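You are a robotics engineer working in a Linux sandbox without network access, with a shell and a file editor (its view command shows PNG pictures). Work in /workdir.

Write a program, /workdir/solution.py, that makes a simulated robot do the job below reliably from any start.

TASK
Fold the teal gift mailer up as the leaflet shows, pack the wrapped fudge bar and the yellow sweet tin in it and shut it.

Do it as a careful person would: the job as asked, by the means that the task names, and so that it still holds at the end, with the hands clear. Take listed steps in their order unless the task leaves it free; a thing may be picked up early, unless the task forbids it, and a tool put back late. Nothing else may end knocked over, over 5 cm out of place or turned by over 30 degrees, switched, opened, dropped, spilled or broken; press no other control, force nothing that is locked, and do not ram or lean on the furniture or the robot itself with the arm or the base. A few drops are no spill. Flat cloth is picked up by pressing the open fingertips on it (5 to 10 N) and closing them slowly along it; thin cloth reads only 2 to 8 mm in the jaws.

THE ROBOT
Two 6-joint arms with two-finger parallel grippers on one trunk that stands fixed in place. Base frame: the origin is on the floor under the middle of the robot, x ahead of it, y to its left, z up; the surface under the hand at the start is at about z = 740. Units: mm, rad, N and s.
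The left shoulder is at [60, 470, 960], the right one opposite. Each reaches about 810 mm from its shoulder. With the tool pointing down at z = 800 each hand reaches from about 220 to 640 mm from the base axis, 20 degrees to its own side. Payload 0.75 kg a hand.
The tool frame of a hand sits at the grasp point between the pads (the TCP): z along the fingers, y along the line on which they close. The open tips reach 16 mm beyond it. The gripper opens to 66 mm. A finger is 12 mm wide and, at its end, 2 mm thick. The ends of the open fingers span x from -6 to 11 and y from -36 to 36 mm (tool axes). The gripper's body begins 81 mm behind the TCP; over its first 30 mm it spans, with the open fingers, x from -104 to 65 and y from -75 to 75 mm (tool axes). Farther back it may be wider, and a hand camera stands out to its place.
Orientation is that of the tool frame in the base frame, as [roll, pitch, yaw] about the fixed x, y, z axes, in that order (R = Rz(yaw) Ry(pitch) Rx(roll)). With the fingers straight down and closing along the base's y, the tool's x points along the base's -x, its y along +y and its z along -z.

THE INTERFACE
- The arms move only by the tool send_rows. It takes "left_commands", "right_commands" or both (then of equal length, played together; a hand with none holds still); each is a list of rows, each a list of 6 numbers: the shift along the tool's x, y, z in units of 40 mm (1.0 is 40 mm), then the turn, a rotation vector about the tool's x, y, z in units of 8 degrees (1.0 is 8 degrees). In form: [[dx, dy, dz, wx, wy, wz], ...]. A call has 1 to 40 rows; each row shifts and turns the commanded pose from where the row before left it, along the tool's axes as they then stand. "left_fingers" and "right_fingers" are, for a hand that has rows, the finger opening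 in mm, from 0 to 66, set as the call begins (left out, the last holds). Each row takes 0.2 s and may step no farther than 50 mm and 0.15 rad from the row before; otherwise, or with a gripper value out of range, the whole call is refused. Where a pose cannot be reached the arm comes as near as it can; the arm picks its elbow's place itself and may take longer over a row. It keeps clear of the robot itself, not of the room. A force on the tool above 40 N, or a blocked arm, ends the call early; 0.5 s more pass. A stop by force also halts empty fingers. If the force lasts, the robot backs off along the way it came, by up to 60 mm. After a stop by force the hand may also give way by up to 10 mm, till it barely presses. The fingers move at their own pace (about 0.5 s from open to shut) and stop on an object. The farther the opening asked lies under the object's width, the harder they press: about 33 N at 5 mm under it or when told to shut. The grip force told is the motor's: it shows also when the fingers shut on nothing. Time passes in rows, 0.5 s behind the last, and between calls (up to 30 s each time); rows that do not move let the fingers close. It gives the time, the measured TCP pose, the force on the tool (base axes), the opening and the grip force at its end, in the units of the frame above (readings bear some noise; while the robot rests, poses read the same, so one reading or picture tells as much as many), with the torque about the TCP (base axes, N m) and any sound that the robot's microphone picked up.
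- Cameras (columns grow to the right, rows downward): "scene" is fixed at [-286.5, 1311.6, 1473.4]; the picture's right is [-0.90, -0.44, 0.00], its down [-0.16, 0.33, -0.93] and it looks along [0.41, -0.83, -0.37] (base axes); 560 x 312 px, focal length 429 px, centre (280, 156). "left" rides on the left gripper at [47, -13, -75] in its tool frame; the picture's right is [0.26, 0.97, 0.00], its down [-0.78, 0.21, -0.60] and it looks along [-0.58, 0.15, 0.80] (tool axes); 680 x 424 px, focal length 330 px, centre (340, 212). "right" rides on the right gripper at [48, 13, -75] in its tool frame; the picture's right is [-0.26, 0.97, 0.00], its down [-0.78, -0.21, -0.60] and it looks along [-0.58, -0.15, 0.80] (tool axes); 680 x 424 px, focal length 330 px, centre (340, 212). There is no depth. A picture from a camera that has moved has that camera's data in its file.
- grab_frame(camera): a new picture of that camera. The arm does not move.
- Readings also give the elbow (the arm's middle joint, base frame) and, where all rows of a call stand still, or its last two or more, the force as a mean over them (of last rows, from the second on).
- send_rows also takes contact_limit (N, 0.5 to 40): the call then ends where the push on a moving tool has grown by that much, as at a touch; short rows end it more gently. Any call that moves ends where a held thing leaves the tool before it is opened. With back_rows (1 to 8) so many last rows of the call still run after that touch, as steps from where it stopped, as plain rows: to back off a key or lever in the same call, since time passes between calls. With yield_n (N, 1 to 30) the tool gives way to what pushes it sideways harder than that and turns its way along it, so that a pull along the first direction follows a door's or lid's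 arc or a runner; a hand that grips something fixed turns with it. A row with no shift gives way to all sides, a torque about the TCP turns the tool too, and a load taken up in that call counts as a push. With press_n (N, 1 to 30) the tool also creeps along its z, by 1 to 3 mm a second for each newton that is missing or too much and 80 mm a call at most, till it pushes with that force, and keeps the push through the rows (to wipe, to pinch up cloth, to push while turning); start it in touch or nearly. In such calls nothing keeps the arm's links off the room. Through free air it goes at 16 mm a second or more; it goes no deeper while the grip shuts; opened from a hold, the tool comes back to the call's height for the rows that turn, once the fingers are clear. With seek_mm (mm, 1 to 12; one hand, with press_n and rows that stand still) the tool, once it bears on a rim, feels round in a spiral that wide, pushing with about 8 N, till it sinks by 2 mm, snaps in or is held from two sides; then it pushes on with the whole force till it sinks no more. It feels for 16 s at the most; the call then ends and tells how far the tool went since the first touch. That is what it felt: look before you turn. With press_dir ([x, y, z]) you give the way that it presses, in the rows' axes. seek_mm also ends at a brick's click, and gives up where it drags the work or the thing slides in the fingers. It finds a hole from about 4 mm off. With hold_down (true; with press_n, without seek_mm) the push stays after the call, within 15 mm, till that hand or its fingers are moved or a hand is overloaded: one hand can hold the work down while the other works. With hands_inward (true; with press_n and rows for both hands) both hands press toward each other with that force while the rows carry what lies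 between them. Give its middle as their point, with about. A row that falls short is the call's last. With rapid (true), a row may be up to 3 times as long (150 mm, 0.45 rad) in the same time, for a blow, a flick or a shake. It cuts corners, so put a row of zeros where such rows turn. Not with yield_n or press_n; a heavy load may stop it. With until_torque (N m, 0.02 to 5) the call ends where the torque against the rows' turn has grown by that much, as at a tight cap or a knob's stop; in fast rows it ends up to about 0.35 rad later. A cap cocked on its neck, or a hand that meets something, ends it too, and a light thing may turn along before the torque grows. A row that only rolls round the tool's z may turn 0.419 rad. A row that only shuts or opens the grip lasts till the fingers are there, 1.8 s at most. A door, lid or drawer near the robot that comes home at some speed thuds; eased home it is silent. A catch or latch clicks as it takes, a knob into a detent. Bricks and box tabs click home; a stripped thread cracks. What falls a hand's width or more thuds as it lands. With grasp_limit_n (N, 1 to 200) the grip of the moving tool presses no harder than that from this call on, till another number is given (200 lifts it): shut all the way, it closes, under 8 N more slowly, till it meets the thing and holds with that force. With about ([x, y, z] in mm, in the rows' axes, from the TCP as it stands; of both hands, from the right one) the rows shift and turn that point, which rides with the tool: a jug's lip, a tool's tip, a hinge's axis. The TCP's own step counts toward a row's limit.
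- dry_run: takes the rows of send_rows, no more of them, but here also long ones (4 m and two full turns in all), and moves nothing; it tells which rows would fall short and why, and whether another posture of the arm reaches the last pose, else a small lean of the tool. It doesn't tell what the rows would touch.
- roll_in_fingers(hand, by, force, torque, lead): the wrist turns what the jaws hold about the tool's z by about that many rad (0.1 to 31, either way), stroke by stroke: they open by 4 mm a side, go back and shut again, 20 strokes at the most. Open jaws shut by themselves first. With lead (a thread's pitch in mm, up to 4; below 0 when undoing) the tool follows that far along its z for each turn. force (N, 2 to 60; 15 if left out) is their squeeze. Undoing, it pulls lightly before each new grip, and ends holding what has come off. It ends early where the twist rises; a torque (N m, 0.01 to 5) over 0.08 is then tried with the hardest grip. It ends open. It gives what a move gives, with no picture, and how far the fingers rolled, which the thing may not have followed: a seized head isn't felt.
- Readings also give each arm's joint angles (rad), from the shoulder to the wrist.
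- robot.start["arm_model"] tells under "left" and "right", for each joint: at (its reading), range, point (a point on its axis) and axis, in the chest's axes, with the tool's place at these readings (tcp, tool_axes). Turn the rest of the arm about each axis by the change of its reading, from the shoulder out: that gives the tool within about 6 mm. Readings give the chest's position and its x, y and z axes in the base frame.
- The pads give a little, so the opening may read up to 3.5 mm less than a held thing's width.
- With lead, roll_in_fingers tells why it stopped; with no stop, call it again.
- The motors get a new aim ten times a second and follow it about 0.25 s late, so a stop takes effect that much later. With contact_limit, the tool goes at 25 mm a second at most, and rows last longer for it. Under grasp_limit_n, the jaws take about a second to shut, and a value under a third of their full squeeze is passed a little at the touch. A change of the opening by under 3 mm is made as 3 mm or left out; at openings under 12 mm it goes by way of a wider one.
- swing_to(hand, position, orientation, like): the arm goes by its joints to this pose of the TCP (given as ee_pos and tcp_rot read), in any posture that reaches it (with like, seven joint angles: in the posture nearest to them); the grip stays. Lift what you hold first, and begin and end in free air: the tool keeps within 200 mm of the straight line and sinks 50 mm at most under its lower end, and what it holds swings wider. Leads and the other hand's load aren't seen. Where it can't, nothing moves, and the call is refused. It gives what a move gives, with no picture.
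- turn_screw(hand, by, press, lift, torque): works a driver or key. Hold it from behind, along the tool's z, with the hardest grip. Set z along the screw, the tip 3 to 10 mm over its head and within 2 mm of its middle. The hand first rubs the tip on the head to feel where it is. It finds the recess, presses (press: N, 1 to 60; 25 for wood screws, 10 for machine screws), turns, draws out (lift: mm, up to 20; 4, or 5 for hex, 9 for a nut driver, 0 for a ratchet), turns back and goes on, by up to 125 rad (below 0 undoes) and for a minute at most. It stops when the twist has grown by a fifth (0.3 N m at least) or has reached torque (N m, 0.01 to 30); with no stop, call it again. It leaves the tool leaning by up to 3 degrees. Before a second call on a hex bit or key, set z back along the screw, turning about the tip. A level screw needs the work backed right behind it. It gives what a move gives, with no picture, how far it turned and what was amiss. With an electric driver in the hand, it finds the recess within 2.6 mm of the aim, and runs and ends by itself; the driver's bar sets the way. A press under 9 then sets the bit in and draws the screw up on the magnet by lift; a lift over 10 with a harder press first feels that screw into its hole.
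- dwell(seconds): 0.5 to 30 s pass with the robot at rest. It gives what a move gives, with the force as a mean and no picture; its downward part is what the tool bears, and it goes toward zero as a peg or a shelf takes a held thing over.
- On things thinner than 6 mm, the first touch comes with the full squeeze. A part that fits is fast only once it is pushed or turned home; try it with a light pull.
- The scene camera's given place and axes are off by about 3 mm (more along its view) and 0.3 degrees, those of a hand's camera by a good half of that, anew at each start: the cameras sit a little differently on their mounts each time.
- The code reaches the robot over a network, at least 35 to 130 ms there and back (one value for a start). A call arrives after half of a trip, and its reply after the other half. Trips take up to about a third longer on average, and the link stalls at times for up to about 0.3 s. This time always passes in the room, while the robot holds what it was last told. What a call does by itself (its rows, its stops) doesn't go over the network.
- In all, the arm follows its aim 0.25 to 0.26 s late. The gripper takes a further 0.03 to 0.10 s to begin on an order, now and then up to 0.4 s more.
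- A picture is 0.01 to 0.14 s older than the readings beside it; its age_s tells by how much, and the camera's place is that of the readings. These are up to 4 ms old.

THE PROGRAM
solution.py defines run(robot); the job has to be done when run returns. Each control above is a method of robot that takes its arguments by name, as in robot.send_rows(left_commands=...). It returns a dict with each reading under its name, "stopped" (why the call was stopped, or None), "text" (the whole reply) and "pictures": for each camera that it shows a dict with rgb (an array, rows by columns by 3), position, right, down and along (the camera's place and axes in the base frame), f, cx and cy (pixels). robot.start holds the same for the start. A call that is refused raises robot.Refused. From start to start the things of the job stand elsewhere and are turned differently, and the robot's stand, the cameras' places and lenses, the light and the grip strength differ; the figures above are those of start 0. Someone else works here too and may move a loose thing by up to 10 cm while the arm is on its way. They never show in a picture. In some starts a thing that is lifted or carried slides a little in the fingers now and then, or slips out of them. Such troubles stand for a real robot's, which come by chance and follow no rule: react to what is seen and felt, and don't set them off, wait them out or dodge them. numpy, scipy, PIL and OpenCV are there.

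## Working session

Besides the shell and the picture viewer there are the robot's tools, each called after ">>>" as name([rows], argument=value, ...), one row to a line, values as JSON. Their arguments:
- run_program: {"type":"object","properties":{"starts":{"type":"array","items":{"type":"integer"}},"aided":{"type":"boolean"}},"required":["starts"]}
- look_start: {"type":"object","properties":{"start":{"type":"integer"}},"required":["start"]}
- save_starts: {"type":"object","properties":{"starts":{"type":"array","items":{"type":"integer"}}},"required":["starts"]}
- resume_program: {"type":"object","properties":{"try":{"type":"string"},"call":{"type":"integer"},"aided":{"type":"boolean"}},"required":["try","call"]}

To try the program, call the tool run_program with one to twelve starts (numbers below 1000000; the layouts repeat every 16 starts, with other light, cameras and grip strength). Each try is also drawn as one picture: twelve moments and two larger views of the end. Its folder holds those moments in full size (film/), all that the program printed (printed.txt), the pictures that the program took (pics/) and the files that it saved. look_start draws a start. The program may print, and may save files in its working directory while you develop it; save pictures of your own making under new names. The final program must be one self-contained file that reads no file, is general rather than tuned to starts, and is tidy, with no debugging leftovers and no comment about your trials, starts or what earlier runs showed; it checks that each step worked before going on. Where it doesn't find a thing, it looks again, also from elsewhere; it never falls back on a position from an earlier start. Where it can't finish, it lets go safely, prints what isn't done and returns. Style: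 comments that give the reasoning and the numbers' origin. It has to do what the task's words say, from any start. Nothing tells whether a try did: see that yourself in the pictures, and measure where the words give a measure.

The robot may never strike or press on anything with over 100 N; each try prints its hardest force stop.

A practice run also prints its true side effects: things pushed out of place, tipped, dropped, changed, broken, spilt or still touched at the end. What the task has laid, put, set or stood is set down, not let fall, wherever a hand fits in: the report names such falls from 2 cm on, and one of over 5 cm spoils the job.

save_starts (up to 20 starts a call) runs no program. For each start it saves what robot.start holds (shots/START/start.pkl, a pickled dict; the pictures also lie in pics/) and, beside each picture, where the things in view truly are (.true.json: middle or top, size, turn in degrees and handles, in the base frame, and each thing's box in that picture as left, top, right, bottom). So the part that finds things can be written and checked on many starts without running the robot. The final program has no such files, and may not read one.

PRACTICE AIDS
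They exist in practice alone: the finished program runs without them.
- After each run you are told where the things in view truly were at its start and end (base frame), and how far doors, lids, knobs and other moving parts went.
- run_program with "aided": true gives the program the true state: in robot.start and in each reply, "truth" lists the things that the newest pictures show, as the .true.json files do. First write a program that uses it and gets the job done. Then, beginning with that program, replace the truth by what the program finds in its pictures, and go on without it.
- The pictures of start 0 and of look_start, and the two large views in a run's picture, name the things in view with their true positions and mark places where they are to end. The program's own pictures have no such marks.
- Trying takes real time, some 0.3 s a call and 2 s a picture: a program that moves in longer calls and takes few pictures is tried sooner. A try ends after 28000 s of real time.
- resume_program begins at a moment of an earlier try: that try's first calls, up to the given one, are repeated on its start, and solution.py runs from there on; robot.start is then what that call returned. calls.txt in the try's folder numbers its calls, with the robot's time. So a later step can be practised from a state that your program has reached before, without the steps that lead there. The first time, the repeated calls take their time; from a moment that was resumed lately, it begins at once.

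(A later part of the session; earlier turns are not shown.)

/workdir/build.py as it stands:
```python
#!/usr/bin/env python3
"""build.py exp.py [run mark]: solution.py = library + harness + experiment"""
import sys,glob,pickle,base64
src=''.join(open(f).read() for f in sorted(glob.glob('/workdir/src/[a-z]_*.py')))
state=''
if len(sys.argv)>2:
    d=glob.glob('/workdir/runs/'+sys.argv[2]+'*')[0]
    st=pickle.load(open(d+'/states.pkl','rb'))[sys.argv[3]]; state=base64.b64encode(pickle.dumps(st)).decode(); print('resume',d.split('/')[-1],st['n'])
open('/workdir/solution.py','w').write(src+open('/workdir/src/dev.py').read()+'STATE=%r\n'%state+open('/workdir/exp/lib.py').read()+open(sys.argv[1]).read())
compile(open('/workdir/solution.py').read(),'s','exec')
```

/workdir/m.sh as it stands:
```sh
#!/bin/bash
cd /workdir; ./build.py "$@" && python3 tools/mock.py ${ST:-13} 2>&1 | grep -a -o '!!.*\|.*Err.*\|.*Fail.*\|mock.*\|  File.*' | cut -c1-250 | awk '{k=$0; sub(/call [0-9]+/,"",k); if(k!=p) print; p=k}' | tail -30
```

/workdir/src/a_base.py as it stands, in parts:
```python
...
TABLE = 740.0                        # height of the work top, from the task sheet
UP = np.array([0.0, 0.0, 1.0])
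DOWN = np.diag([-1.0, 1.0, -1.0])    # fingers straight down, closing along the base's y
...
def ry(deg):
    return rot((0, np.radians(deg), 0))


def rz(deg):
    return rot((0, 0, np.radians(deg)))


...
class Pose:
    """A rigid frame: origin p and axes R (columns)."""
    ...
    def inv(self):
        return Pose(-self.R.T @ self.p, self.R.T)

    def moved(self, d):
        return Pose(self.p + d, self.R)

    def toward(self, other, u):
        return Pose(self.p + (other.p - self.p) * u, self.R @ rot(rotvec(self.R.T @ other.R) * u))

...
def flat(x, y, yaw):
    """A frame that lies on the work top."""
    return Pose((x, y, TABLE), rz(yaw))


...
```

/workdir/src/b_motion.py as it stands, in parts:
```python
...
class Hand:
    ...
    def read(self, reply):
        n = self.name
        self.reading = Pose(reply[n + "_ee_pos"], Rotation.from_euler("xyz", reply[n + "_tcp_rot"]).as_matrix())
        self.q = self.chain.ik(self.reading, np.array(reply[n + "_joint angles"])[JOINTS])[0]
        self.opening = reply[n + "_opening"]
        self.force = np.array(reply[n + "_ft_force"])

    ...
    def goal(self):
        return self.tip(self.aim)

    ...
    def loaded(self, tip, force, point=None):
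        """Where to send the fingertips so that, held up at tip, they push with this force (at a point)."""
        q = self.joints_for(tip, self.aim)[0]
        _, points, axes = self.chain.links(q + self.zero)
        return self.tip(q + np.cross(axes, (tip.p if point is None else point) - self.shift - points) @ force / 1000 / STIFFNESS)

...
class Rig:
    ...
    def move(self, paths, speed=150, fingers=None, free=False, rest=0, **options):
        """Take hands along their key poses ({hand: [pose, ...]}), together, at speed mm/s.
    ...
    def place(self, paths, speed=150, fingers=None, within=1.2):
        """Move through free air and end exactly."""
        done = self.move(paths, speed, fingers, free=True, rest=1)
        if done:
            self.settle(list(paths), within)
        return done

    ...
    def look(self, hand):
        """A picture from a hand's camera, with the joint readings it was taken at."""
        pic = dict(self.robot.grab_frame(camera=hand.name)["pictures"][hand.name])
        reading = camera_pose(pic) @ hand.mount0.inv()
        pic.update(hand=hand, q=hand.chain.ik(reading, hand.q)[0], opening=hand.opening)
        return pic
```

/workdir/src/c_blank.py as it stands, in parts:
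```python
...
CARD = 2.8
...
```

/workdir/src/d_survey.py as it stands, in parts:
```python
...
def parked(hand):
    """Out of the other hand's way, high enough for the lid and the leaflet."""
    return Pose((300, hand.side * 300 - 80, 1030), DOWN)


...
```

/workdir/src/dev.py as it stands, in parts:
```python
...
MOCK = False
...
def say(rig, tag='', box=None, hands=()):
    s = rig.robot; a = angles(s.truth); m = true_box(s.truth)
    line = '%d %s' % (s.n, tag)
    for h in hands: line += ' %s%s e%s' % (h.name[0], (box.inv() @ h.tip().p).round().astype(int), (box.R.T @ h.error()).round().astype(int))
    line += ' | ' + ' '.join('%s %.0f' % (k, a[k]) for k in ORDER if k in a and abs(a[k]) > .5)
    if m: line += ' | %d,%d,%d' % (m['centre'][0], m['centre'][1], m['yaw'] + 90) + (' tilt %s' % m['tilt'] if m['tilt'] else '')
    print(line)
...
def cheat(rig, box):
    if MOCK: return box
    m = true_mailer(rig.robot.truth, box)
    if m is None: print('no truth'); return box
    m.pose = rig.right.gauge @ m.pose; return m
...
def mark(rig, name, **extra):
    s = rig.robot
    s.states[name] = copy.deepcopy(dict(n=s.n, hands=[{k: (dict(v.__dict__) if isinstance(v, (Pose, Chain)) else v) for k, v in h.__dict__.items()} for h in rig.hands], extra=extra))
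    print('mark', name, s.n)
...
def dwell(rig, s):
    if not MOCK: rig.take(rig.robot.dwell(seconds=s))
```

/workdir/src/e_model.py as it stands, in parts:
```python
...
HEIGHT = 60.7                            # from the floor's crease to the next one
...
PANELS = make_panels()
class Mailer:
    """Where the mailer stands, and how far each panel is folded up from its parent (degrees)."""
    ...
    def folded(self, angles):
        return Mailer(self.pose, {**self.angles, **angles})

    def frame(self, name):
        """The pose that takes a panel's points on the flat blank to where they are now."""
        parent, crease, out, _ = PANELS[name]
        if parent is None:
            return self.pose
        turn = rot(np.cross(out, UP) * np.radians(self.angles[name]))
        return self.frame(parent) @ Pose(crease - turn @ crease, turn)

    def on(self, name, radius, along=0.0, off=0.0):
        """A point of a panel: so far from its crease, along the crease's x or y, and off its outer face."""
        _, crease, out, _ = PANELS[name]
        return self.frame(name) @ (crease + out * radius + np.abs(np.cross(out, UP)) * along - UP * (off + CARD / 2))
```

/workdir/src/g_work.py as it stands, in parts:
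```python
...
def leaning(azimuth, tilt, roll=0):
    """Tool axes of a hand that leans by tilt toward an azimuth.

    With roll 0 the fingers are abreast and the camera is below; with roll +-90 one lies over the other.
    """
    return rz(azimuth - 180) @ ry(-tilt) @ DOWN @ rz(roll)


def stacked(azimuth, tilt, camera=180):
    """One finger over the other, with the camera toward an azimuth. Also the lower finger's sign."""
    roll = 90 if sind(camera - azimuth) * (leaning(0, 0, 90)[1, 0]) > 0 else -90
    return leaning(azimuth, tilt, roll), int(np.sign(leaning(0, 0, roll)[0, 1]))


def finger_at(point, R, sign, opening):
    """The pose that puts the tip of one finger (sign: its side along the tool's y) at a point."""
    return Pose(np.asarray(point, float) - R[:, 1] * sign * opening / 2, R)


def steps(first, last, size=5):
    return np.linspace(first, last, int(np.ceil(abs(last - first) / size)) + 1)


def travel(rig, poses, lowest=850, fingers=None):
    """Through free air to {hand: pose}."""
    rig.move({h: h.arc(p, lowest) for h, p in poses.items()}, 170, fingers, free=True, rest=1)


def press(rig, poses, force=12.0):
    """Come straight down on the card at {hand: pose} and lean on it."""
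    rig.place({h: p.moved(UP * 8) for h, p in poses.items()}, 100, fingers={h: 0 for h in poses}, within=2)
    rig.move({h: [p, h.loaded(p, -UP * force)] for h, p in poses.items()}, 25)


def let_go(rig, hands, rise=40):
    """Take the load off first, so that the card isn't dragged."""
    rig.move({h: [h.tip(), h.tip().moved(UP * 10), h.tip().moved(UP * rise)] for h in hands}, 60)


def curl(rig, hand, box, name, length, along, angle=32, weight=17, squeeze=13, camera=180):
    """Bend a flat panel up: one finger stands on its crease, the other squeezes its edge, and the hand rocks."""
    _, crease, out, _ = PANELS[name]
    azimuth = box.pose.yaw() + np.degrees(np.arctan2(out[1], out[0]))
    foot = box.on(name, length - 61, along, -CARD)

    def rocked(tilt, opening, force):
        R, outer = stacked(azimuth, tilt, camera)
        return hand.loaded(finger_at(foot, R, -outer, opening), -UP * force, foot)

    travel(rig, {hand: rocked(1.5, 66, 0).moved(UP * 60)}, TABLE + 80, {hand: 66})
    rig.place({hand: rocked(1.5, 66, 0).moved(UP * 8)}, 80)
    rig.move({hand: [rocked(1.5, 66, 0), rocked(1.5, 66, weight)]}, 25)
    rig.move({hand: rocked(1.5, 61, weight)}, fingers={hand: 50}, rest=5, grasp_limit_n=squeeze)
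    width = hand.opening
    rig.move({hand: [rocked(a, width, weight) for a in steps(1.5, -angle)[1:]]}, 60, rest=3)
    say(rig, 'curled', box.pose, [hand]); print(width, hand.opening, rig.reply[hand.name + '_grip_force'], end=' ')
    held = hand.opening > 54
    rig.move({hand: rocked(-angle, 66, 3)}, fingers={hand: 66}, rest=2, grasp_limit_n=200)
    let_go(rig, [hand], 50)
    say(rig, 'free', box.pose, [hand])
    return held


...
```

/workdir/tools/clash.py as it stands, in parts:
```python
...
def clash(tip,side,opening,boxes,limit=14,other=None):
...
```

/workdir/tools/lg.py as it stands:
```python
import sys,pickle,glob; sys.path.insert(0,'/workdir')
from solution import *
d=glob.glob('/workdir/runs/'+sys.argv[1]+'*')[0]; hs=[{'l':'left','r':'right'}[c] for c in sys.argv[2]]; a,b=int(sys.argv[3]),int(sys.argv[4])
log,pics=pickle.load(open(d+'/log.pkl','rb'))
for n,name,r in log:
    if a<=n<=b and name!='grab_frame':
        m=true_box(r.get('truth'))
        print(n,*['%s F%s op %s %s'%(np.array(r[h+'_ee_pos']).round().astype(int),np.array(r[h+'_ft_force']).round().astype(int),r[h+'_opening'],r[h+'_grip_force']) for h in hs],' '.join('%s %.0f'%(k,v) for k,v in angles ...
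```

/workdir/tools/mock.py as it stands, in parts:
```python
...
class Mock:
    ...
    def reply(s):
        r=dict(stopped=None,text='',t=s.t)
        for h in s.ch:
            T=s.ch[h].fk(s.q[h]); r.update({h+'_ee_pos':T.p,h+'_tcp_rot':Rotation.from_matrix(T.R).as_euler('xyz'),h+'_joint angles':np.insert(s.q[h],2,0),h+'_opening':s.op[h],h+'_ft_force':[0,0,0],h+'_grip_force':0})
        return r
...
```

>>> resume_program(try="029_start13", call=83, aided=true)

```text
start 13: the program ran to its end; ended at 406 s after 48 calls; force stops 0; side effects: none; picture: runs/030_start13/film.png
truly, at the start (base frame, mm): teal gift mailer middle [327.0, -157.0, 741.0], turned -77.0 degrees; wrapped fudge bar middle [303.0, 149.0, 749.0], turned 3.0 degrees; teal gift mailer inside top [331.0, -156.0, 743.0], turned -77.0 degrees; yellow sweet tin middle [497.0, 104.0, 749.0], turned 19.0 degrees; teal gift mailer left inner wall middle [285.0, 24.0, 741.0], turned to 0.0 degrees (shut 90.0, open 0.0); teal gift mailer left wall top middle [293.0, -8.0, 741.0], turned to 0.0 degrees (shut 90.0, open 0.0); teal gift mailer left back ear middle [383.0, -33.0, 741.0], turned to 0.0 degrees (shut 90.0, open 0.0); teal gift mailer left outer wall middle [300.0, -41.0, 741.0], turned to -0.0 degrees (shut 90.0, open 0.0); teal gift mailer right outer wall middle [354.0, -273.0, 741.0], turned to -0.0 degrees (shut 90.0, open 0.0); teal gift mailer right wall top middle [361.0, -306.0, 741.0], turned to 0.0 degrees (shut 90.0, open 0.0); teal gift mailer right back ear middle [432.0, -244.0, 741.0], turned to 0.0 degrees (shut 90.0, open 0.0); teal gift mailer right inner wall middle [369.0, -338.0, 741.0], turned to 0.0 degrees (shut 90.0, open 0.0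); teal gift mailer left lid wing middle [467.0, -23.0, 741.0], turned to 0.0 degrees (shut 90.0, open 0.0); teal gift mailer right front ear middle [271.0, -281.0, 741.0], turned to -0.0 degrees (shut 90.0, open 0.0); teal gift mailer back wall middle [409.0, -138.0, 741.0], turned to -0.0 degrees (shut 90.0, open 0.0); teal gift mailer left front ear middle [222.0, -70.0, 741.0], turned to -0.0 degrees (shut 90.0, open 0.0)
truly, at the end (base frame, mm): teal gift mailer middle [420.0, -41.0, 742.0], turned -18.0 degrees; wrapped fudge bar middle [252.0, 289.0, 749.0], turned -91.0 degrees; teal gift mailer inside top [421.0, -37.0, 743.0], turned -18.0 degrees; yellow sweet tin middle [329.0, 307.0, 749.0], turned -91.0 degrees; teal gift mailer right front ear middle [497.0, -153.0, 742.0], turned to 0.2 degrees (shut 90.0, open 0.0); teal gift mailer right outer wall middle [533.0, -78.0, 742.0], turned to 0.4 degrees (shut 90.0, open 0.0); teal gift mailer right lid wing middle [566.0, 84.0, 757.0], turned to 0.3 degrees (shut 90.0, open 0.0); teal gift mailer right wall top middle [565.0, -89.0, 742.0], turned to -0.0 degrees (shut 90.0, open 0.0); teal gift mailer front wall middle [393.0, -120.0, 742.0], turned to 1.0 degrees (shut 90.0, open 0.0); teal gift mailer lid middle [472.0, 115.0, 757.0], turned to 16.9 degrees (shut 90.0, open 0.0); teal gift mailer tuck flap middle [495.0, 185.0, 783.0], turned to 8.9 degrees (shut 90.0, open 0.0); teal gift mailer right inner wall middle [596.0, -99.0, 742.0], turned to -0.0 degrees (shut 90.0, open 0.0); teal gift mailer right back ear middle [549.0, 4.0, 742.0], turned to 0.2 degrees (shut 90.0, open 0.0); teal gift mailer back wall middle [446.0, 39.0, 742.0], turned to -0.2 degrees (shut 90.0, open 0.0); teal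 gift mailer left lid wing middle [377.0, 147.0, 757.0], turned to 0.1 degrees (shut 90.0, open 0.0); teal gift mailer left front ear middle [291.0, -85.0, 742.0], turned to 0.1 degrees (shut 90.0, open 0.0)
truly, parts that move: teal gift mailer left inner wall turns from 90 (shut) to 0 (open) degrees: 0 at the start, 0 to 0 on the way, -0 at the end; teal gift mailer left wall top turns from 90 (shut) to 0 (open) degrees: 0 at the start, 0 to 0 on the way, -0 at the end; teal gift mailer left back ear turns from 90 (shut) to 0 (open) degrees: 0 at the start, -0.1 to 0.3 on the way, 0.2 at the end; teal gift mailer left outer wall turns from 90 (shut) to 0 (open) degrees: -0 at the start, -0 to -0 on the way, -0 at the end; teal gift mailer right outer wall turns from 90 (shut) to 0 (open) degrees: -0 at the start, -0 to 0.4 on the way, 0.4 at the end; teal gift mailer right wall top turns from 90 (shut) to 0 (open) degrees: 0 at the start, 0 to 0 on the way, -0 at the end; teal gift mailer right back ear turns from 90 (shut) to 0 (open) degrees: 0 at the start, 0 to 0.2 on the way, 0.2 at the end; teal gift mailer right inner wall turns from 90 (shut) to 0 (open) degrees: 0 at the start, 0 to 0 on the way, -0 at the end
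90 curled l[236   0  15] e[ -2 -15  23] | TF 1 | 418,-36,73
61.6 49.0 0.0 92 free l[242  -3  70] e[ 1 -1 -1] | TF 1 | 419,-37,72
100 curled l[243  -2  14] e[  3 -17  24] | TF 28 | 419,-38,72
61.2 52.9 8.2 102 free l[246  -6  67] e[ 1 -2  0] | TF 9 | 420,-41,72
mark tuck 102
110 20 l[261 -50  65] e[21 -5 -2] r[-50 -80   5] e[20 -8 37] | BW 7 LID 10 TF 19 | 420,-41,72
111 (45, 195) l[204 -50 138] e[11 -5  1] r[-50 -80   5] e[20 -8 37] | BW 12 LID 36 TF 22 | 420,-41,72
112 (75, 185) l[105 -47 181] e[ 1 -2  2] r[-50 -80   5] e[20 -8 37] | FW 1 LID 20 TF 10 | 420,-41,72
113 (95, 140) l[ 45 -63 143] e[ 2 -3  2] r[-50 -80   5] e[20 -8 37] | FW 1 LID 20 TF 10 | 420,-41,72
114 (105, 90) l[ 35 -64  92] e[ 2 -4  3] r[-50 -80   5] e[20 -8 37] | FW 1 LID 20 TF 10 | 420,-41,72
115 (112, 48) l[ 39 -64  49] e[ 2 -4  2] r[-50 -80   5] e[20 -8 37] | FW 1 LID 20 TF 10 | 420,-41,72
116 (122, 48) l[ 32 -63  45] e[ 2 -3  2] r[-50 -80   5] e[20 -8 37] | FW 1 LID 20 | 420,-41,72
116 dwelt l[ 32 -63  45] e[ 2 -3  2] | FW 1 LID 20 | 420,-41,72
117 off l[195 -53 135] e[ 5 -3  1] | FW 1 LID 20 TF 10 | 420,-41,72
119 dwelt l[ 29 -64  45] e[-1 -4  2] | FW 1 LID 20 | 420,-41,72
120 off l[193 -53 135] e[ 4 -3  0] | FW 1 LID 20 TF 10 | 420,-41,72
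124 dwelt l[ 28 -64  42] e[-2 -4 -1] | FW 1 LID 20 | 420,-41,72
125 off l[194 -53 136] e[ 4 -3  2] | FW 1 LID 20 TF 10 | 420,-41,72
127 135 l[ 22 -63  38] e[ 1 -3  1] r[-50 -79   5] e[20 -8 37] | FW 1 LID 20 | 420,-41,72
128 150 l[ 14 -64  30] e[ 1 -4  2] r[-50 -79   5] e[20 -8 37] | FW 1 LID 20 | 420,-41,72
130 off l[152 -64  45] e[ 2 -4  0] r[-50 -79   5] e[20 -8 37] | FW 1 LID 14 TF 9 | 420,-41,72
131 back l[155 -67 105] e[ 3 -3  1] | FW 1 LID 17 TF 9 | 420,-41,72
mark back 131
```

```bash
cd /workdir && python3 tools/lg.py 030 l 86 112
```

```text
86 [492 193 769] F[-6  3  3] op 66.0 0.2  418,-37,73 t0
87 [495 197 768] F[-6  4  3] op 66.0 0.1  418,-37,73 t0
88 [495 198 759] F[ 2 -2 20] op 66.0 0.3  418,-37,73 t0
89 [495 196 759] F[-5  5 19] op 61.6 15.1  418,-36,73 t0
90 [486 183 766] F[-3  5 18] op 49.0 0.0  418,-36,73 t0
91 [490 188 772] F[ 6 -5 -3] op 66.0 0.0  419,-37,72 t0
92 [491 188 821] F[ 0 -1 -4] op 66.0 0.1  419,-37,72 t0
93 [496 196 819] F[10 -7 -3] op 66.0 0.0  419,-37,72 t0
94 [497 196 770] F[-1 -1  3] op 66.0 0.1  419,-37,72 t0
95 [496 195 768] F[2 0 3] op 66.0 0.0  419,-37,72 t0
96 [494 195 767] F[ 1 -2 -2] op 66.0 0.1  419,-37,72 t0
97 [496 197 768] F[-7  4  1] op 66.0 0.2  419,-37,72 t0
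98 [498 197 759] F[ 3 -2 20] op 66.0 0.4  419,-37,72 t0
99 [498 195 760] F[-5  3 19] op 61.2 15.1 TF 2 419,-37,72 t0
100 [493 189 766] F[-5  7 20] op 52.9 8.2 TF 28 419,-38,72 t0
101 [495 191 770] F[ 6 -4 -2] op 65.8 0.0 TF 9 420,-41,72 t0
102 [497 191 820] F[-1  0 -4] op 66.0 0.0 TF 9 420,-41,72 t0
103 [559 230 814] F[0 0 3] op 0.0 26.1 TF 9 420,-41,72 t0
104 [560 230 813] F[3 0 2] op 0.0 26.2 TF 9 420,-41,72 t0
105 [560 230 813] F[3 0 2] op 0.0 25.6 TF 9 420,-41,72 t0
106 [560 230 813] F[2 0 2] op 0.0 26.1 TF 9 420,-41,72 t0
107 [560 230 813] F[2 0 1] op 0.0 25.7 TF 9 420,-41,72 t0
108 [560 230 812] F[2 0 2] op 0.0 25.8 TF 9 420,-41,72 t0
109 [561 230 764] F[-9  1  5] op 0.0 25.9 TF 9 420,-41,72 t0
110 [558 210 824] F[ 4  5 -4] op 0.0 26.0 TF 19 LID 10 BW 7 420,-41,72 t0
111 [540 155 898] F[ 0  4 -4] op 0.0 26.0 TF 22 LID 36 BW 12 420,-41,72 t0
112 [507  60 941] F[-10   6   0] op 0.0 25.8 LID 20 TF 10 420,-41,72 t0
```

```bash
cd /workdir && python3 - <<'E'
s=open('src/g_work.py').read()
i=s.index('def curl')
s=s[:i]+'''def curl(rig, hand, box, name, length, along, angle=32, weight=22, squeeze=12, camera=180):
    """Bend a flat panel up: one finger stands behind its crease, the other squeezes its edge, and the hand rocks."""
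    _, _, out, _ = PANELS[name]
    out = box.pose.R @ out
    azimuth = np.degrees(np.arctan2(out[1], out[0]))
    span = min(length + 7, 66)
    edge = box.pose @ (Mailer(flat(0, 0, 0)).on(name, length - 2, along) - UP * TABLE)
    foot = edge - out * span + UP * CARD
    R, outer = stacked(azimuth, 4.5, camera)
    start = finger_at(edge + out * 7, R, outer, span)

    def rocked(tilt, force):
        R = stacked(azimuth, tilt, camera)[0]
        return hand.loaded(finger_at(foot, R, -outer, span), -UP * force, foot)

    travel(rig, {hand: start.moved(UP * 60)}, TABLE + 80, {hand: span})
    rig.place({hand: start.moved(UP * 6)}, 80)
    # The outer finger comes down on the table and nudges the blank, so it is sure to lie against the edge.
    rig.move({hand: [start, start.moved(-out * 8), hand.loaded(finger_at(edge, stacked(azimuth, 2.5, camera)[0], outer, span), -UP * weight)]}, 25)
    say(rig, 'down', box.pose, [hand])
    rig.move({hand: rocked(2, weight)}, fingers={hand: span - 12}, rest=3, grasp_limit_n=squeeze)
    width = hand.opening
    rig.move({hand: [rocked(a, weight) for a in steps(2, -angle)[1:]]}, 60, rest=3)
    say(rig, 'curled', box.pose, [hand]); print(width, hand.opening, rig.reply[hand.name + '_grip_force'], end=' ')
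    held = hand.opening > span - 9
    rig.move({hand: rocked(-angle, 3)}, fingers={hand: 66}, rest=2, grasp_limit_n=200)
    let_go(rig, [hand], 50)
    say(rig, 'free', box.pose, [hand])
    return held


def sweep(box, name, keys, azimuth, opening=0, camera=180):
    """Poses that keep the lower fingertip on a panel's outer face, through (angle, radius, along, tilt) keys."""
    poses = []
    for a, b in zip(np.array(keys, float), np.array(keys[1:], float)):
        for u in np.linspace(0, 1, int(abs(b[0] - a[0]) / 5) + 2)[1:]:
            angle, radius, along, tilt = a + (b - a) * u
            R, lower = stacked(azimuth, tilt, camera)
            poses.append(finger_at(box.folded({name: angle}).on(name, radius, along, 0 if opening else 1), R, lower, opening))
    return poses


def raise_back(rig, box):
    left, right = rig.hands
    yaw = box.pose.yaw()
    hold = Pose(box.pose @ (15, 0, CARD), stacked(-88, 48)[0])
    R, lower = stacked(88, 60)
    start = finger_at(box.pose @ (280, 10, 4.5), R, lower, 66)
    travel(rig, {right: hold.moved(UP * 60), left: start.moved(UP * 50)}, TABLE + 100, {left: 66, right: 0})
    press(rig, {right: hold}, 16)
    rig.place({left: start}, 80)
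    rig.move({left: [finger_at(box.pose @ p, R, lower, 66) for p in ((266, 10, 4.5), (240, 10, 10))]}, 40)
    say(rig, 'under', box.pose, [left, right])
    keys = [(3, 186, 10, 60), (15, 188, 10, 60), (30, 190, 10, 58), (50, 192, 10, 55), (75, 194, 10, 50), (100, 195, 10, 45), (112, 195, 10, 45)]
    for a, b in zip(keys, keys[1:]):
        rig.move({left: sweep(box, "back", [a, b], 88, 66)}, 60); say(rig, str(b), box.pose, [left])
    dwell(rig, 10)
    rig.move({left: sweep(box, "back", [keys[-1], keys[-2], keys[-3], (45, 200, 10, 55), (40, 240, 10, 55)], 88, 66)}, 100)
    say(rig, 'off', box.pose, [left, right])
    let_go(rig, [right], 30)


def crease_back(rig, box):
    left, right = rig.hands
    yaw = box.pose.yaw()
    hold = Pose(box.pose @ (-50, -80, CARD), leaning(yaw - 140, 45, 105))
    keys = [(35, 200, -40, 70), (40, 140, -50, 70), (60, 125, -60, 70), (80, 80, -60, 65), (100, 50, -60, 55), (122, 48, -60, 50)]
    travel(rig, {right: hold.moved(UP * 50)}, TABLE + 50, {left: 0, right: 0})
    press(rig, {right: hold}, 20)
    for a, b in zip(keys, keys[1:]):
        rig.move({left: sweep(box, "back", [a, b], 88)}, 60); say(rig, str(b), box.pose, [left, right])
    for d in (0, 1, 3):
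        for _ in range(d): dwell(rig, 30)
        say(rig, 'dwelt', box.pose, [left])
        rig.move({left: sweep(box, "back", [keys[-1], keys[-2], keys[-3], (55, 100, -60, 70)], 88)}, 100, rest=3); say(rig, 'off', box.pose, [left])
        rig.move({left: sweep(box, "back", [(55, 100, -60, 70)] + keys[-3:], 88)}, 100)
    rig.move({left: sweep(box, "back", [keys[-1], (135, 48, -60, 45)], 88)}, 40); say(rig, '135', box.pose, [left, right])
    rig.move({left: sweep(box, "back", [(135, 48, -60, 45), (150, 48, -60, 45)], 88)}, 40); say(rig, '150', box.pose, [left, right])
    dwell(rig, 20)
    rig.move({left: sweep(box, "back", [(150, 48, -60, 45), (90, 48, -60, 55), (25, 110, -60, 55)], 88)}, 80)
    say(rig, 'off', box.pose, [left, right])
    let_go(rig, [left, right], 60)
    say(rig, 'back', box.pose, [left])


def raise_front(rig, box):
    left, right = rig.hands
    yaw = box.pose.yaw()
    hold = Pose(box.pose @ (18, 75, CARD), leaning(yaw + 90, 40, 90))
    azimuth = -85
    R, lower = stacked(azimuth, 60)
    start = finger_at(box.pose @ (-122, 45, 4.5), R, lower, 66)
    travel(rig, {left: hold.moved(UP * 70), right: start.moved(UP * 50)}, TABLE + 100, {left: 0, right: 66})
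    press(rig, {left: hold}, 20)
    rig.place({right: start}, 80)
    rig.move({right: [finger_at(box.pose @ p, R, lower, 66) for p in ((-108, 45, 4.5), (-98, 45, 8))]}, 40)
    keys = [(10, 45, 45, 60), (30, 47, 45, 60), (60, 48, 45, 60), (90, 48, 45, 55), (125, 48, 45, 50), (150, 48, 45, 50)]
    for a, b in zip(keys, keys[1:]):
        say(rig, str(a), box.pose, [left, right])
        rig.move({right: sweep(box, "front", [a, b], azimuth, 66)}, 50)
    dwell(rig, 20); say(rig, 'dwelt', box.pose, [left, right])
    rig.move({right: sweep(box, "front", [keys[-1], (90, 50, 45, 50), (50, 70, 45, 50)], azimuth, 66)}, 80)
    let_go(rig, [left, right], 70)
    say(rig, 'front', box.pose, [right])
'''
open('src/g_work.py','w').write(s)
E
cat > exp/e14.py <<'E'
def experiment(rig,box):
    L,R=rig.hands
    for _ in range(3):
        ok=curl(rig,L,box,'tuck',54.3,0)
        box=cheat(rig,box)
        if ok: break
    mark(rig,'tuck',box=box)
    raise_back(rig,box)
    box=cheat(rig,box)
    mark(rig,'raised',box=box)
    crease_back(rig,box)
    mark(rig,'back',box=box)
E
./m.sh exp/e14.py 029 site
```

```text
resume 029_start13 83
mock time 98 s, 135 calls
```

>>> resume_program(try="029_start13", call=83, aided=true)

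```text
start 13: the program ran to its end; ended at 416 s after 51 calls; force stops 0; side effects: none; picture: runs/031_start13/film.png
truly, at the start (base frame, mm): teal gift mailer middle [327.0, -157.0, 741.0], turned -77.0 degrees; wrapped fudge bar middle [303.0, 149.0, 749.0], turned 3.0 degrees; teal gift mailer inside top [331.0, -156.0, 743.0], turned -77.0 degrees; yellow sweet tin middle [497.0, 104.0, 749.0], turned 19.0 degrees; teal gift mailer left inner wall middle [285.0, 24.0, 741.0], turned to 0.0 degrees (shut 90.0, open 0.0); teal gift mailer left wall top middle [293.0, -8.0, 741.0], turned to 0.0 degrees (shut 90.0, open 0.0); teal gift mailer left back ear middle [383.0, -33.0, 741.0], turned to 0.0 degrees (shut 90.0, open 0.0); teal gift mailer left outer wall middle [300.0, -41.0, 741.0], turned to -0.0 degrees (shut 90.0, open 0.0); teal gift mailer right outer wall middle [354.0, -273.0, 741.0], turned to -0.0 degrees (shut 90.0, open 0.0); teal gift mailer right wall top middle [361.0, -306.0, 741.0], turned to 0.0 degrees (shut 90.0, open 0.0); teal gift mailer right back ear middle [432.0, -244.0, 741.0], turned to 0.0 degrees (shut 90.0, open 0.0); teal gift mailer right inner wall middle [369.0, -338.0, 741.0], turned to 0.0 degrees (shut 90.0, open 0.0); teal gift mailer left lid wing middle [467.0, -23.0, 741.0], turned to 0.0 degrees (shut 90.0, open 0.0); teal gift mailer right front ear middle [271.0, -281.0, 741.0], turned to -0.0 degrees (shut 90.0, open 0.0); teal gift mailer back wall middle [409.0, -138.0, 741.0], turned to -0.0 degrees (shut 90.0, open 0.0); teal gift mailer left front ear middle [222.0, -70.0, 741.0], turned to -0.0 degrees (shut 90.0, open 0.0)
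truly, at the end (base frame, mm): teal gift mailer middle [418.0, -44.0, 741.0], turned -19.0 degrees; wrapped fudge bar middle [252.0, 289.0, 749.0], turned -91.0 degrees; teal gift mailer inside top [419.0, -40.0, 743.0], turned -19.0 degrees; yellow sweet tin middle [329.0, 307.0, 749.0], turned -91.0 degrees; teal gift mailer right front ear middle [493.0, -158.0, 742.0], turned to 0.6 degrees (shut 90.0, open 0.0); teal gift mailer right outer wall middle [530.0, -83.0, 742.0], turned to 0.4 degrees (shut 90.0, open 0.0); teal gift mailer right lid wing middle [537.0, -5.0, 852.0], turned to 0.1 degrees (shut 90.0, open 0.0); teal gift mailer right wall top middle [562.0, -94.0, 742.0], turned to -0.0 degrees (shut 90.0, open 0.0); teal gift mailer lid middle [443.0, 28.0, 852.0], turned to 1.3 degrees (shut 90.0, open 0.0); teal gift mailer front wall middle [390.0, -123.0, 742.0], turned to 0.2 degrees (shut 90.0, open 0.0); teal gift mailer right back ear middle [540.0, -23.0, 770.0], turned to -0.8 degrees (shut 90.0, open 0.0); teal gift mailer tuck flap middle [446.0, 35.0, 930.0], turned to 15.1 degrees (shut 90.0, open 0.0); teal gift mailer right inner wall middle [594.0, -105.0, 742.0], turned to -0.0 degrees (shut 90.0, open 0.0); teal gift mailer back wall middle [438.0, 13.0, 771.0], turned to 77.8 degrees (shut 90.0, open 0.0); teal gift mailer left lid wing middle [349.0, 61.0, 852.0], turned to 0.2 degrees (shut 90.0, open 0.0); teal gift mailer left front ear middle [288.0, -86.0, 742.0], turned to 0.1 degrees (shut 90.0, open 0.0)
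truly, parts that move: teal gift mailer left inner wall turns from 90 (shut) to 0 (open) degrees: 0 at the start, 0 to 0 on the way, 0 at the end; teal gift mailer left wall top turns from 90 (shut) to 0 (open) degrees: 0 at the start, 0 to 0 on the way, 0 at the end; teal gift mailer left back ear turns from 90 (shut) to 0 (open) degrees: 0 at the start, -0.8 to 0 on the way, -0.8 at the end; teal gift mailer left outer wall turns from 90 (shut) to 0 (open) degrees: -0 at the start, -0 to -0 on the way, 0 at the end; teal gift mailer right outer wall turns from 90 (shut) to 0 (open) degrees: -0 at the start, -0 to 0.8 on the way, 0.4 at the end; teal gift mailer right wall top turns from 90 (shut) to 0 (open) degrees: 0 at the start, 0 to 0 on the way, -0 at the end; teal gift mailer right back ear turns from 90 (shut) to 0 (open) degrees: 0 at the start, -0.8 to 0.1 on the way, -0.8 at the end; teal gift mailer right inner wall turns from 90 (shut) to 0 (open) degrees: 0 at the start, 0 to 0 on the way, -0 at the end
89 down l[240   0   0] e[ -5 -18  26] |  | 417,-40,72
91 curled l[237   0  17] e[  2 -17  28] | TF 36 | 417,-40,72
60.3 54.1 7.4 93 free l[240  -5  71] e[ 1 -2  0] | TF 14 | 417,-44,72
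mark tuck 93
102 under l[225   4  38] e[ 1 -2 -1] r[15 -1  4] e[16 -9 30] | BW 2 LID 2 TF 15 | 417,-44,72
103 (15, 188, 10, 60) l[221   4  76] e[ 1 -1 -1] | BW 9 LID 7 TF 15 | 417,-44,72
104 (30, 190, 10, 58) l[205   5 120] e[ 3  0 -3] | BW 20 LID 11 TF 15 | 417,-44,72
105 (50, 192, 10, 55) l[165   3 172] e[ 5 -2 -2] | BW 39 LID 11 TF 16 | 417,-44,72
106 (75, 194, 10, 50) l[ 91  -1 215] e[ 6 -5  2] | BW 64 LID 11 TF 16 | 417,-44,72
107 (100, 195, 10, 45) l[  4  -4 221] e[ 6 -7  4] | BW 88 LID 11 TF 16 | 417,-44,72
108 (112, 195, 10, 45) l[-36  -4 210] e[ 5 -7  4] | BW 101 LID 10 TF 16 | 417,-44,72
110 off l[224   2 183] e[ 4 -3  1] r[15 -1  4] e[16 -9 30] | BW 55 LID 1 TF 16 | 417,-44,72
mark raised 111
115 (40, 140, -50, 70) l[161 -52  91] e[-1 -2  2] r[-51 -82   5] e[ 19 -10  37] | BW 55 LID 1 TF 16 | 417,-44,72
116 (60, 125, -60, 70) l[120 -62 109] e[ 2 -2  1] r[-51 -82   5] e[ 19 -10  37] | BW 70 LID 1 TF 16 rO 1 rFE 1 | 417,-44,72
117 (80, 80, -60, 65) l[ 74 -64  82] e[ 4 -4  2] r[-51 -82   5] e[ 19 -10  37] | BW 88 LID 2 TF 15 rO 1 rFE 1 | 417,-44,72
118 (100, 50, -60, 55) l[ 55 -68  55] e[ 8 -8  4] r[-51 -82   5] e[ 19 -10  37] | BW 104 LID 2 TF 15 rO 1 rFE 1 | 417,-44,72
119 (122, 48, -60, 50) l[ 38 -69  48] e[ 8 -9  4] r[-51 -82   5] e[ 19 -10  37] | BW 119 LID 2 TF 15 rO 1 rFE 1 | 416,-44,72
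119 dwelt l[ 38 -69  48] e[ 8 -9  4] | BW 119 LID 2 TF 15 rO 1 rFE 1 | 416,-44,72
120 off l[117 -63  83] e[ 4 -3  2] | BW 67 LID 2 TF 15 rO 1 rFE 1 | 416,-44,72
122 dwelt l[ 35 -68  46] e[ 5 -8  3] | BW 121 LID 2 TF 15 rO 1 rFE 1 | 416,-45,72
123 off l[117 -64  84] e[ 4 -4  2] | BW 68 LID 1 TF 15 rO 1 rFE 1 | 416,-45,72
127 dwelt l[ 33 -67  46] e[ 3 -7  2] | BW 122 LID 2 TF 15 rO 1 rFE 1 | 415,-45,73
128 off l[116 -64  84] e[ 3 -4  2] | BW 69 LID 1 TF 15 rO 1 rFE 1 | 415,-45,73
130 135 l[ 27 -68  42] e[ 6 -8  5] r[-51 -82   5] e[ 19 -10  36] | BW 129 LID 2 TF 15 rFE 1 | 415,-46,73
131 150 l[ 22 -70  37] e[  9 -10   9] r[-51 -82   5] e[ 18 -10  36] | BW 135 LID 2 TF 15 rFE 1 rBE -1 | 416,-45,72
133 off l[157 -62  48] e[ 3 -2  3] r[-52 -82   5] e[ 18 -10  37] | BW 78 LID 1 TF 15 lBE -1 rFE 1 rBE -1 | 418,-44,71
134 back l[159 -63 109] e[ 2 -1  0] | BW 78 LID 1 TF 15 rFE 1 rBE -1 | 418,-44,71
mark back 134
```

```bash
cd /workdir && python3 - <<'E'
s=open('src/g_work.py').read()
i=s.index('def crease_back'); j=s.index('def raise_front')
s=s[:i]+'''def felt_angle(hand, box, name, opening, sign):
    """The angle of a panel whose outer face touches this fingertip."""
    _, crease, out, _ = PANELS[name]
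    tip = hand.tip() @ (0, sign * opening / 2, 0)
    d = box.folded({name: 0}).frame(name).inv() @ tip - crease
    return np.degrees(np.arctan2(d[2], d @ out) + (CARD / 2 + (0 if opening else 1)) / np.hypot(d[2], d @ out))


def overfold(rig, hand, holder, box, name, key, azimuth, opening=0, goal=144):
    """Push a panel on from key till it is felt to be at its goal; the soft arms give way by up to 25 degrees."""
    lower, held, key = stacked(azimuth, key[3])[1], holder.tip().p, list(key)
    for _ in range(4):
        shifted = Mailer(box.pose.moved((holder.tip().p - held) * (1, 1, 0)), box.angles)
        short = goal - felt_angle(hand, shifted, name, opening, lower)
        say(rig, 'short %.0f' % short, box.pose, [hand, holder])
        if short < 1.5 or key[0] >= goal + 25:
            break
        last, key = key, [min(key[0] + short + 2, goal + 25)] + key[1:]
        rig.move({hand: sweep(box, name, [last, key], azimuth, opening)}, 40, rest=1)
    dwell(rig, 2)
    return key


def crease_back(rig, box):
    left, right = rig.hands
    yaw = box.pose.yaw()
    hold = Pose(box.pose @ (-50, -80, CARD), leaning(yaw - 140, 45, 105))
    keys = [(35, 200, -40, 70), (40, 140, -50, 70), (60, 125, -55, 70), (80, 80, -55, 65), (100, 50, -55, 55), (135, 50, -55, 45)]
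    travel(rig, {right: hold.moved(UP * 50), left: sweep(box, "back", keys[:1] * 2, 88)[0]}, TABLE + 50, {left: 0, right: 0})
    press(rig, {right: hold}, 20)
    rig.move({left: sweep(box, "back", keys, 88)}, 70)
    key = overfold(rig, left, right, box, "back", keys[-1], 88)
    rig.move({left: sweep(box, "back", [key, (90, 48, -55, 55), (25, 110, -55, 55)], 88)}, 80)
    say(rig, 'off', box.pose, [left, right])
    let_go(rig, [left, right], 60)
    say(rig, 'back', box.pose, [left])


'''+s[j:]
s=s.replace("(125, 48, 45, 50), (150, 48, 45, 50)]","(135, 48, 45, 50)]").replace("""    dwell(rig, 20); say(rig, 'dwelt', box.pose, [left, right])
    rig.move({right: sweep(box, "front", [keys[-1], (90""","""    key = overfold(rig, right, left, box, "front", keys[-1], azimuth, 66)
    rig.move({right: sweep(box, "front", [key, (90""")
s+='''

def front_grip(hand, box, lean=25, along=40, depth=35):
    """The pose that pinches the standing front wall from above, leaning to the hand's own side."""
    wall = box.frame("front")
    # On the flat blank the fingers would lie level, pointing at the crease.
    R = wall.R @ ry(-90) @ rz(-90 * hand.side) @ DOWN @ ry(-lean)
    return Pose(box.on("front", HEIGHT - depth, hand.side * along, -CARD / 2), R)


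def take_front(rig, hand, box, lean=25):
    grip = front_grip(hand, box, lean)
    above = grip.moved(-grip.R[:, 2] * 60)
    travel(rig, {hand: above}, TABLE + 100, {hand: 34})
    rig.place({hand: grip}, 80)
    rig.grip({hand: 0}, 4)
    return box.pose.inv() @ grip


def drop_front(rig, hand):
    rig.grip({hand: 30}, 3)
    rig.move({hand: hand.goal().moved(-hand.goal().R[:, 2] * 60)}, 100, free=True)


def turn_box(rig, hand, box, goal):
    grip = take_front(rig, hand, box)
    say(rig, 'gripped', box.pose, [hand]); print(hand.opening)
    rig.place({hand: [box.pose.toward(goal, u).moved(UP * 2) @ grip for u in np.linspace(0, 1, 12)] + [goal @ grip]}, 100)
    box.pose = goal
    say(rig, 'turned', box.pose, [hand])
    return grip
'''
open('src/g_work.py','w').write(s)
E
cat > exp/e15.py <<'E'
def experiment(rig,box):
    L,R=rig.hands
    box=cheat(rig,box)
    crease_back(rig,box)
    box=cheat(rig,box)
    if MOCK: box=box.folded({'back':84})
    travel(rig,{L:Pose((330,230,900),leaning(100,20))},TABLE+100)
    mark(rig,'back',box=box)
    for _ in range(3):
        ok=curl(rig,R,box,'front',52,0,28)
        box=cheat(rig,box)
        if ok: break
    mark(rig,'curled',box=box)
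    raise_front(rig,box)
    box=cheat(rig,box)
    if MOCK: box=box.folded({'front':84})
    mark(rig,'front',box=box)
    travel(rig,{L:parked(L)},TABLE+100)
    grip=turn_box(rig,R,box,flat(400,-20,0))
    rig.look(L)
    mark(rig,'turned',box=box,grip=grip)
E
./m.sh exp/e15.py 031 back; python3 - <<'E'
import sys; sys.path.insert(0,'/workdir/tools')
from clash import *
b=Mailer(flat(418,-44,72),{'back':84,'tuck':15})
for h in (1,-1):
    bb=b.folded({'front':84}); bb.pose=flat(400,0,0); g=front_grip(HANDS[h],bb); print((bb.pose.inv()@g.p).round(),g.R.round(2),clash(g,h,30,bb))
foot=b.pose@(-46,0,CARD); R,o=stacked(252,-28); print(clash(finger_at(foot,R,-o,58),-1,58,b,25))
E
```

```text
resume 031_start13 134
!! call 135 {'right wrist leaflet': 7}
!! call 172 {'hands': 13}
mock time 99 s, 181 calls
[-56.  40.  27.] [[ 0.   1.   0.1]
 [ 0.9  0.  -0.4]
 [-0.4  0.1 -0.9]] (array([ 0.9,  0.6,  1.8,  0.5,  0.4, -1.1]), {})
[-56. -40.  27.] [[ 0.  -1.   0.1]
 [-0.9  0.   0.4]
 [-0.4 -0.1 -0.9]] (array([ 0.9,  0.6,  1.8,  0.5,  0.4, -1.1]), {})
(array([ 0.9,  1.1,  0.7, -0.2,  1.7,  1.2]), {('fingers', 'floor'): 22, ('rail', 'back'): 20, ('rail', 'lid'): 9, ('rail', 'tuck'): 18, ('wrist', 'tuck'): 2, ('fore', 'tuck'): 10})
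```

```bash
cd /workdir && sed -i 's/rz(-90 \* hand.side) @ DOWN @ ry(-lean)/rz(90 * hand.side) @ DOWN @ ry(lean)/' src/g_work.py && cat > exp/e15.py <<'E'
def experiment(rig,box):
    L,R=rig.hands
    box=cheat(rig,box)
    for _ in range(3):
        ok=curl(rig,R,box,'front',52,0,27)
        box=cheat(rig,box)
        if ok: break
    mark(rig,'curled',box=box)
    crease_back(rig,box)
    box=cheat(rig,box)
    if MOCK: box=box.folded({'back':84})
    travel(rig,{L:Pose((330,230,900),leaning(100,20))},TABLE+100)
    mark(rig,'back',box=box)
    raise_front(rig,box)
    box=cheat(rig,box)
    if MOCK: box=box.folded({'front':84})
    mark(rig,'front',box=box)
    travel(rig,{L:parked(L)},TABLE+100)
    grip=turn_box(rig,R,box,flat(400,-20,0))
    rig.look(L)
    mark(rig,'turned',box=box,grip=grip)
E
./m.sh exp/e15.py 031 back; python3 - <<'E'
import sys; sys.path.insert(0,'/workdir/tools')
from clash import *
b=Mailer(flat(418,-44,72),{'back':84,'tuck':15})
for h in (1,-1):
    bb=b.folded({'front':84}); bb.pose=flat(400,0,0); g=front_grip(HANDS[h],bb); print((bb.pose.inv()@g.p).round(),g.R.round(2),clash(g,h,30,bb))
E
```

```text
resume 031_start13 134
!! call 156 {'right wrist leaflet': 7}
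!! call 164 {'right wrist leaflet': 6}
!! call 172 {'hands': 13}
mock time 96 s, 181 calls
[-56.  40.  27.] [[-0.  -1.   0.1]
 [-0.9  0.  -0.4]
 [ 0.4 -0.1 -0.9]] (array([0.9, 0.6, 1.8, 0.5, 0.4, 2. ]), {})
[-56. -40.  27.] [[-0.   1.   0.1]
 [ 0.9  0.   0.4]
 [ 0.4  0.1 -0.9]] (array([0.9, 0.6, 1.8, 0.5, 0.4, 2. ]), {})
```

>>> resume_program(try="031_start13", call=134, aided=true)

```text
start 13: the program ran to its end; ended at 492 s after 36 calls; force stops 0; side effects: none; picture: runs/032_start13/film.png
truly, at the start (base frame, mm): teal gift mailer middle [327.0, -157.0, 741.0], turned -77.0 degrees; wrapped fudge bar middle [303.0, 149.0, 749.0], turned 3.0 degrees; teal gift mailer inside top [331.0, -156.0, 743.0], turned -77.0 degrees; yellow sweet tin middle [497.0, 104.0, 749.0], turned 19.0 degrees; teal gift mailer left inner wall middle [285.0, 24.0, 741.0], turned to 0.0 degrees (shut 90.0, open 0.0); teal gift mailer left wall top middle [293.0, -8.0, 741.0], turned to 0.0 degrees (shut 90.0, open 0.0); teal gift mailer left back ear middle [383.0, -33.0, 741.0], turned to 0.0 degrees (shut 90.0, open 0.0); teal gift mailer left outer wall middle [300.0, -41.0, 741.0], turned to -0.0 degrees (shut 90.0, open 0.0); teal gift mailer right outer wall middle [354.0, -273.0, 741.0], turned to -0.0 degrees (shut 90.0, open 0.0); teal gift mailer right wall top middle [361.0, -306.0, 741.0], turned to 0.0 degrees (shut 90.0, open 0.0); teal gift mailer right back ear middle [432.0, -244.0, 741.0], turned to 0.0 degrees (shut 90.0, open 0.0); teal gift mailer right inner wall middle [369.0, -338.0, 741.0], turned to 0.0 degrees (shut 90.0, open 0.0); teal gift mailer left lid wing middle [467.0, -23.0, 741.0], turned to 0.0 degrees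 (shut 90.0, open 0.0); teal gift mailer right front ear middle [271.0, -281.0, 741.0], turned to -0.0 degrees (shut 90.0, open 0.0); teal gift mailer back wall middle [409.0, -138.0, 741.0], turned to -0.0 degrees (shut 90.0, open 0.0); teal gift mailer left front ear middle [222.0, -70.0, 741.0], turned to -0.0 degrees (shut 90.0, open 0.0)
truly, at the end (base frame, mm): teal gift mailer middle [435.0, -10.0, 741.0], turned 45.0 degrees; wrapped fudge bar middle [252.0, 289.0, 749.0], turned -91.0 degrees; teal gift mailer inside top [432.0, -7.0, 743.0], turned 45.0 degrees; yellow sweet tin middle [329.0, 307.0, 749.0], turned -91.0 degrees; teal gift mailer left lid wing middle [320.0, -34.0, 854.0], turned to 1.4 degrees (shut 90.0, open 0.0); teal gift mailer left back ear middle [317.0, -44.0, 770.0], turned to -6.7 degrees (shut 90.0, open 0.0); teal gift mailer tuck flap middle [391.0, 35.0, 932.0], turned to 15.0 degrees (shut 90.0, open 0.0); teal gift mailer left outer wall middle [350.0, -93.0, 742.0], turned to 0.3 degrees (shut 90.0, open 0.0); teal gift mailer lid middle [390.0, 36.0, 854.0], turned to 1.5 degrees (shut 90.0, open 0.0); teal gift mailer left wall top middle [326.0, -117.0, 742.0], turned to -0.0 degrees (shut 90.0, open 0.0); teal gift mailer left front ear middle [416.0, -144.0, 746.0], turned to 0.1 degrees (shut 90.0, open 0.0); teal gift mailer left inner wall middle [303.0, -140.0, 742.0], turned to -0.0 degrees (shut 90.0, open 0.0); teal gift mailer back wall middle [395.0, 31.0, 772.0], turned to 84.0 degrees (shut 90.0, open 0.0); teal gift mailer front wall middle [494.0, -69.0, 746.0], turned to 9.5 degrees (shut 90.0, open 0.0); teal gift mailer right lid wing middle [461.0, 105.0, 854.0], turned to 0.1 degrees (shut 90.0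, open 0.0); teal gift mailer right back ear middle [470.0, 109.0, 770.0], turned to -8.6 degrees (shut 90.0, open 0.0)
truly, parts that move: teal gift mailer left inner wall turns from 90 (shut) to 0 (open) degrees: 0 at the start, 0 to 0 on the way, -0 at the end; teal gift mailer left wall top turns from 90 (shut) to 0 (open) degrees: 0 at the start, 0 to 0 on the way, -0 at the end; teal gift mailer left back ear turns from 90 (shut) to 0 (open) degrees: 0 at the start, -23.1 to 0 on the way, -6.7 at the end; teal gift mailer left outer wall turns from 90 (shut) to 0 (open) degrees: -0 at the start, -0 to 1.1 on the way, 0.3 at the end; teal gift mailer right outer wall turns from 90 (shut) to 0 (open) degrees: -0 at the start, -0 to 0.8 on the way, 0.1 at the end; teal gift mailer right wall top turns from 90 (shut) to 0 (open) degrees: 0 at the start, -0.1 to 0 on the way, -0.1 at the end; teal gift mailer right back ear turns from 90 (shut) to 0 (open) degrees: 0 at the start, -23.1 to 0.1 on the way, -8.6 at the end; teal gift mailer right inner wall turns from 90 (shut) to 0 (open) degrees: 0 at the start, 0 to 0 on the way, -0 at the end
  -2  17] e[10 -8 28] | FW 34 BW 78 LID 1 TF 15 lBE -1 rFE 1 rBE -1 | 418,-44,71
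57.5 55.4 9.9 143 free r[-69  -4  69] e[ 1 -2 -1] | FW 11 BW 76 LID 1 TF 15 lBE -1 rFE 1 rBE -1 | 421,-38,71
mark curled 143
149 short 17 l[ 26 -62  43] e[ 6 -7  4] r[-51 -80   5] e[19 -8 37] | FW 11 BW 128 LID 1 TF 15 lBE -1 rFE 1 rBE -1 | 421,-39,71
150 short 4 l[ 18 -64  35] e[ 8 -9 10] r[-51 -81   5] e[19 -9 37] | FW 11 BW 140 LID 1 TF 15 lBE -10 rFE 1 rBE -10 | 421,-38,71
151 short 0 l[ 15 -65  32] e[  8 -10  12] r[-51 -81   5] e[19 -9 37] | FW 11 BW 144 LID 1 TF 15 lBE -20 rFE 1 rBE -20 | 423,-37,70
153 off l[156 -57  48] e[ 2 -2  2] r[-51 -81   5] e[19 -9 37] | FW 11 BW 84 LID 1 TF 15 lBE -9 rBE -9 | 423,-37,70
154 back l[159 -58 108] e[ 2 -1  0] | FW 11 BW 84 LID 1 TF 15 rBE -9 | 423,-37,70
mark back 155
161 (10, 45, 45, 60) l[20 75  0] e[-12 -16  29] r[-84  51  35] e[-1 -1 -2] | FW 8 BW 92 TF 15 lO 1 lBE -7 lW 1 rBE -9 | 420,-57,96
162 (30, 47, 45, 60) l[20 75  0] e[-12 -16  29] r[-82  51  49] e[-2 -1 -3] | FW 9 BW 92 TF 15 lO 1 lBE -7 lW 1 rBE -9 | 420,-57,96
163 (60, 48, 45, 60) l[20 75  0] e[-12 -16  29] r[-66  51  67] e[-2 -1 -4] | FW 9 BW 91 TF 15 lBE -7 lW 1 rBE -9 | 420,-57,96
164 (90, 48, 45, 55) l[20 75  0] e[-12 -16  29] r[-39  51  73] e[-2 -2 -3] | FW 9 BW 91 TF 15 lBE -7 lW 1 rBE -9 | 420,-57,96
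165 short 8 r[-3 51 59] e[-1 -3 -3] l[20 75  0] e[-12 -16  29] | FW 10 BW 91 LID 2 TF 15 lBE -7 lW 1 rBE -9 | 434,-7,132
166 short -3 r[ 3 49 52] e[-1 -5 -3] l[20 75  0] e[-12 -16  29] | FW 10 BW 90 LID 2 TF 15 lBE -7 lW 1 rBE -9 | 434,-7,132
169 front r[-81  48 143] e[-1 -2 -4] | FW 10 BW 87 LID 2 TF 15 lBE -7 lW 1 rBE -9 | 435,-10,135
mark front 169
Traceback (most recent call last):
  File "solution.py", line 1047, in run
    try: experiment(rig, **extra)
         ~~~~~~~~~~^^^^^^^^^^^^^^
  File "solution.py", line 1094, in experiment
    grip=turn_box(rig,R,box,flat(400,-20,0))
  File "solution.py", line 933, in turn_box
    grip = take_front(rig, hand, box)
  File "solution.py", line 921, in take_front
    travel(rig, {hand: above}, TABLE + 100, {hand: 34})
    ~~~~~~^^^^^^^^^^^^^^^^^^^^^^^^^^^^^^^^^^^^^^^^^^^^^
  File "solution.py", line 775, in travel
    rig.move({h: h.arc(p, lowest) for h, p in poses.items()}, 170, fingers, free=True, rest=1)
                 ~~~~~^^^^^^^^^^^
  File "solution.py", line 213, in arc
    raise Failed("the %s hand cannot reach %s" % (self.name, np.round(tip.p)))
<run_path>.Failed: the right hand cannot reach [580. -52. 755.]
```

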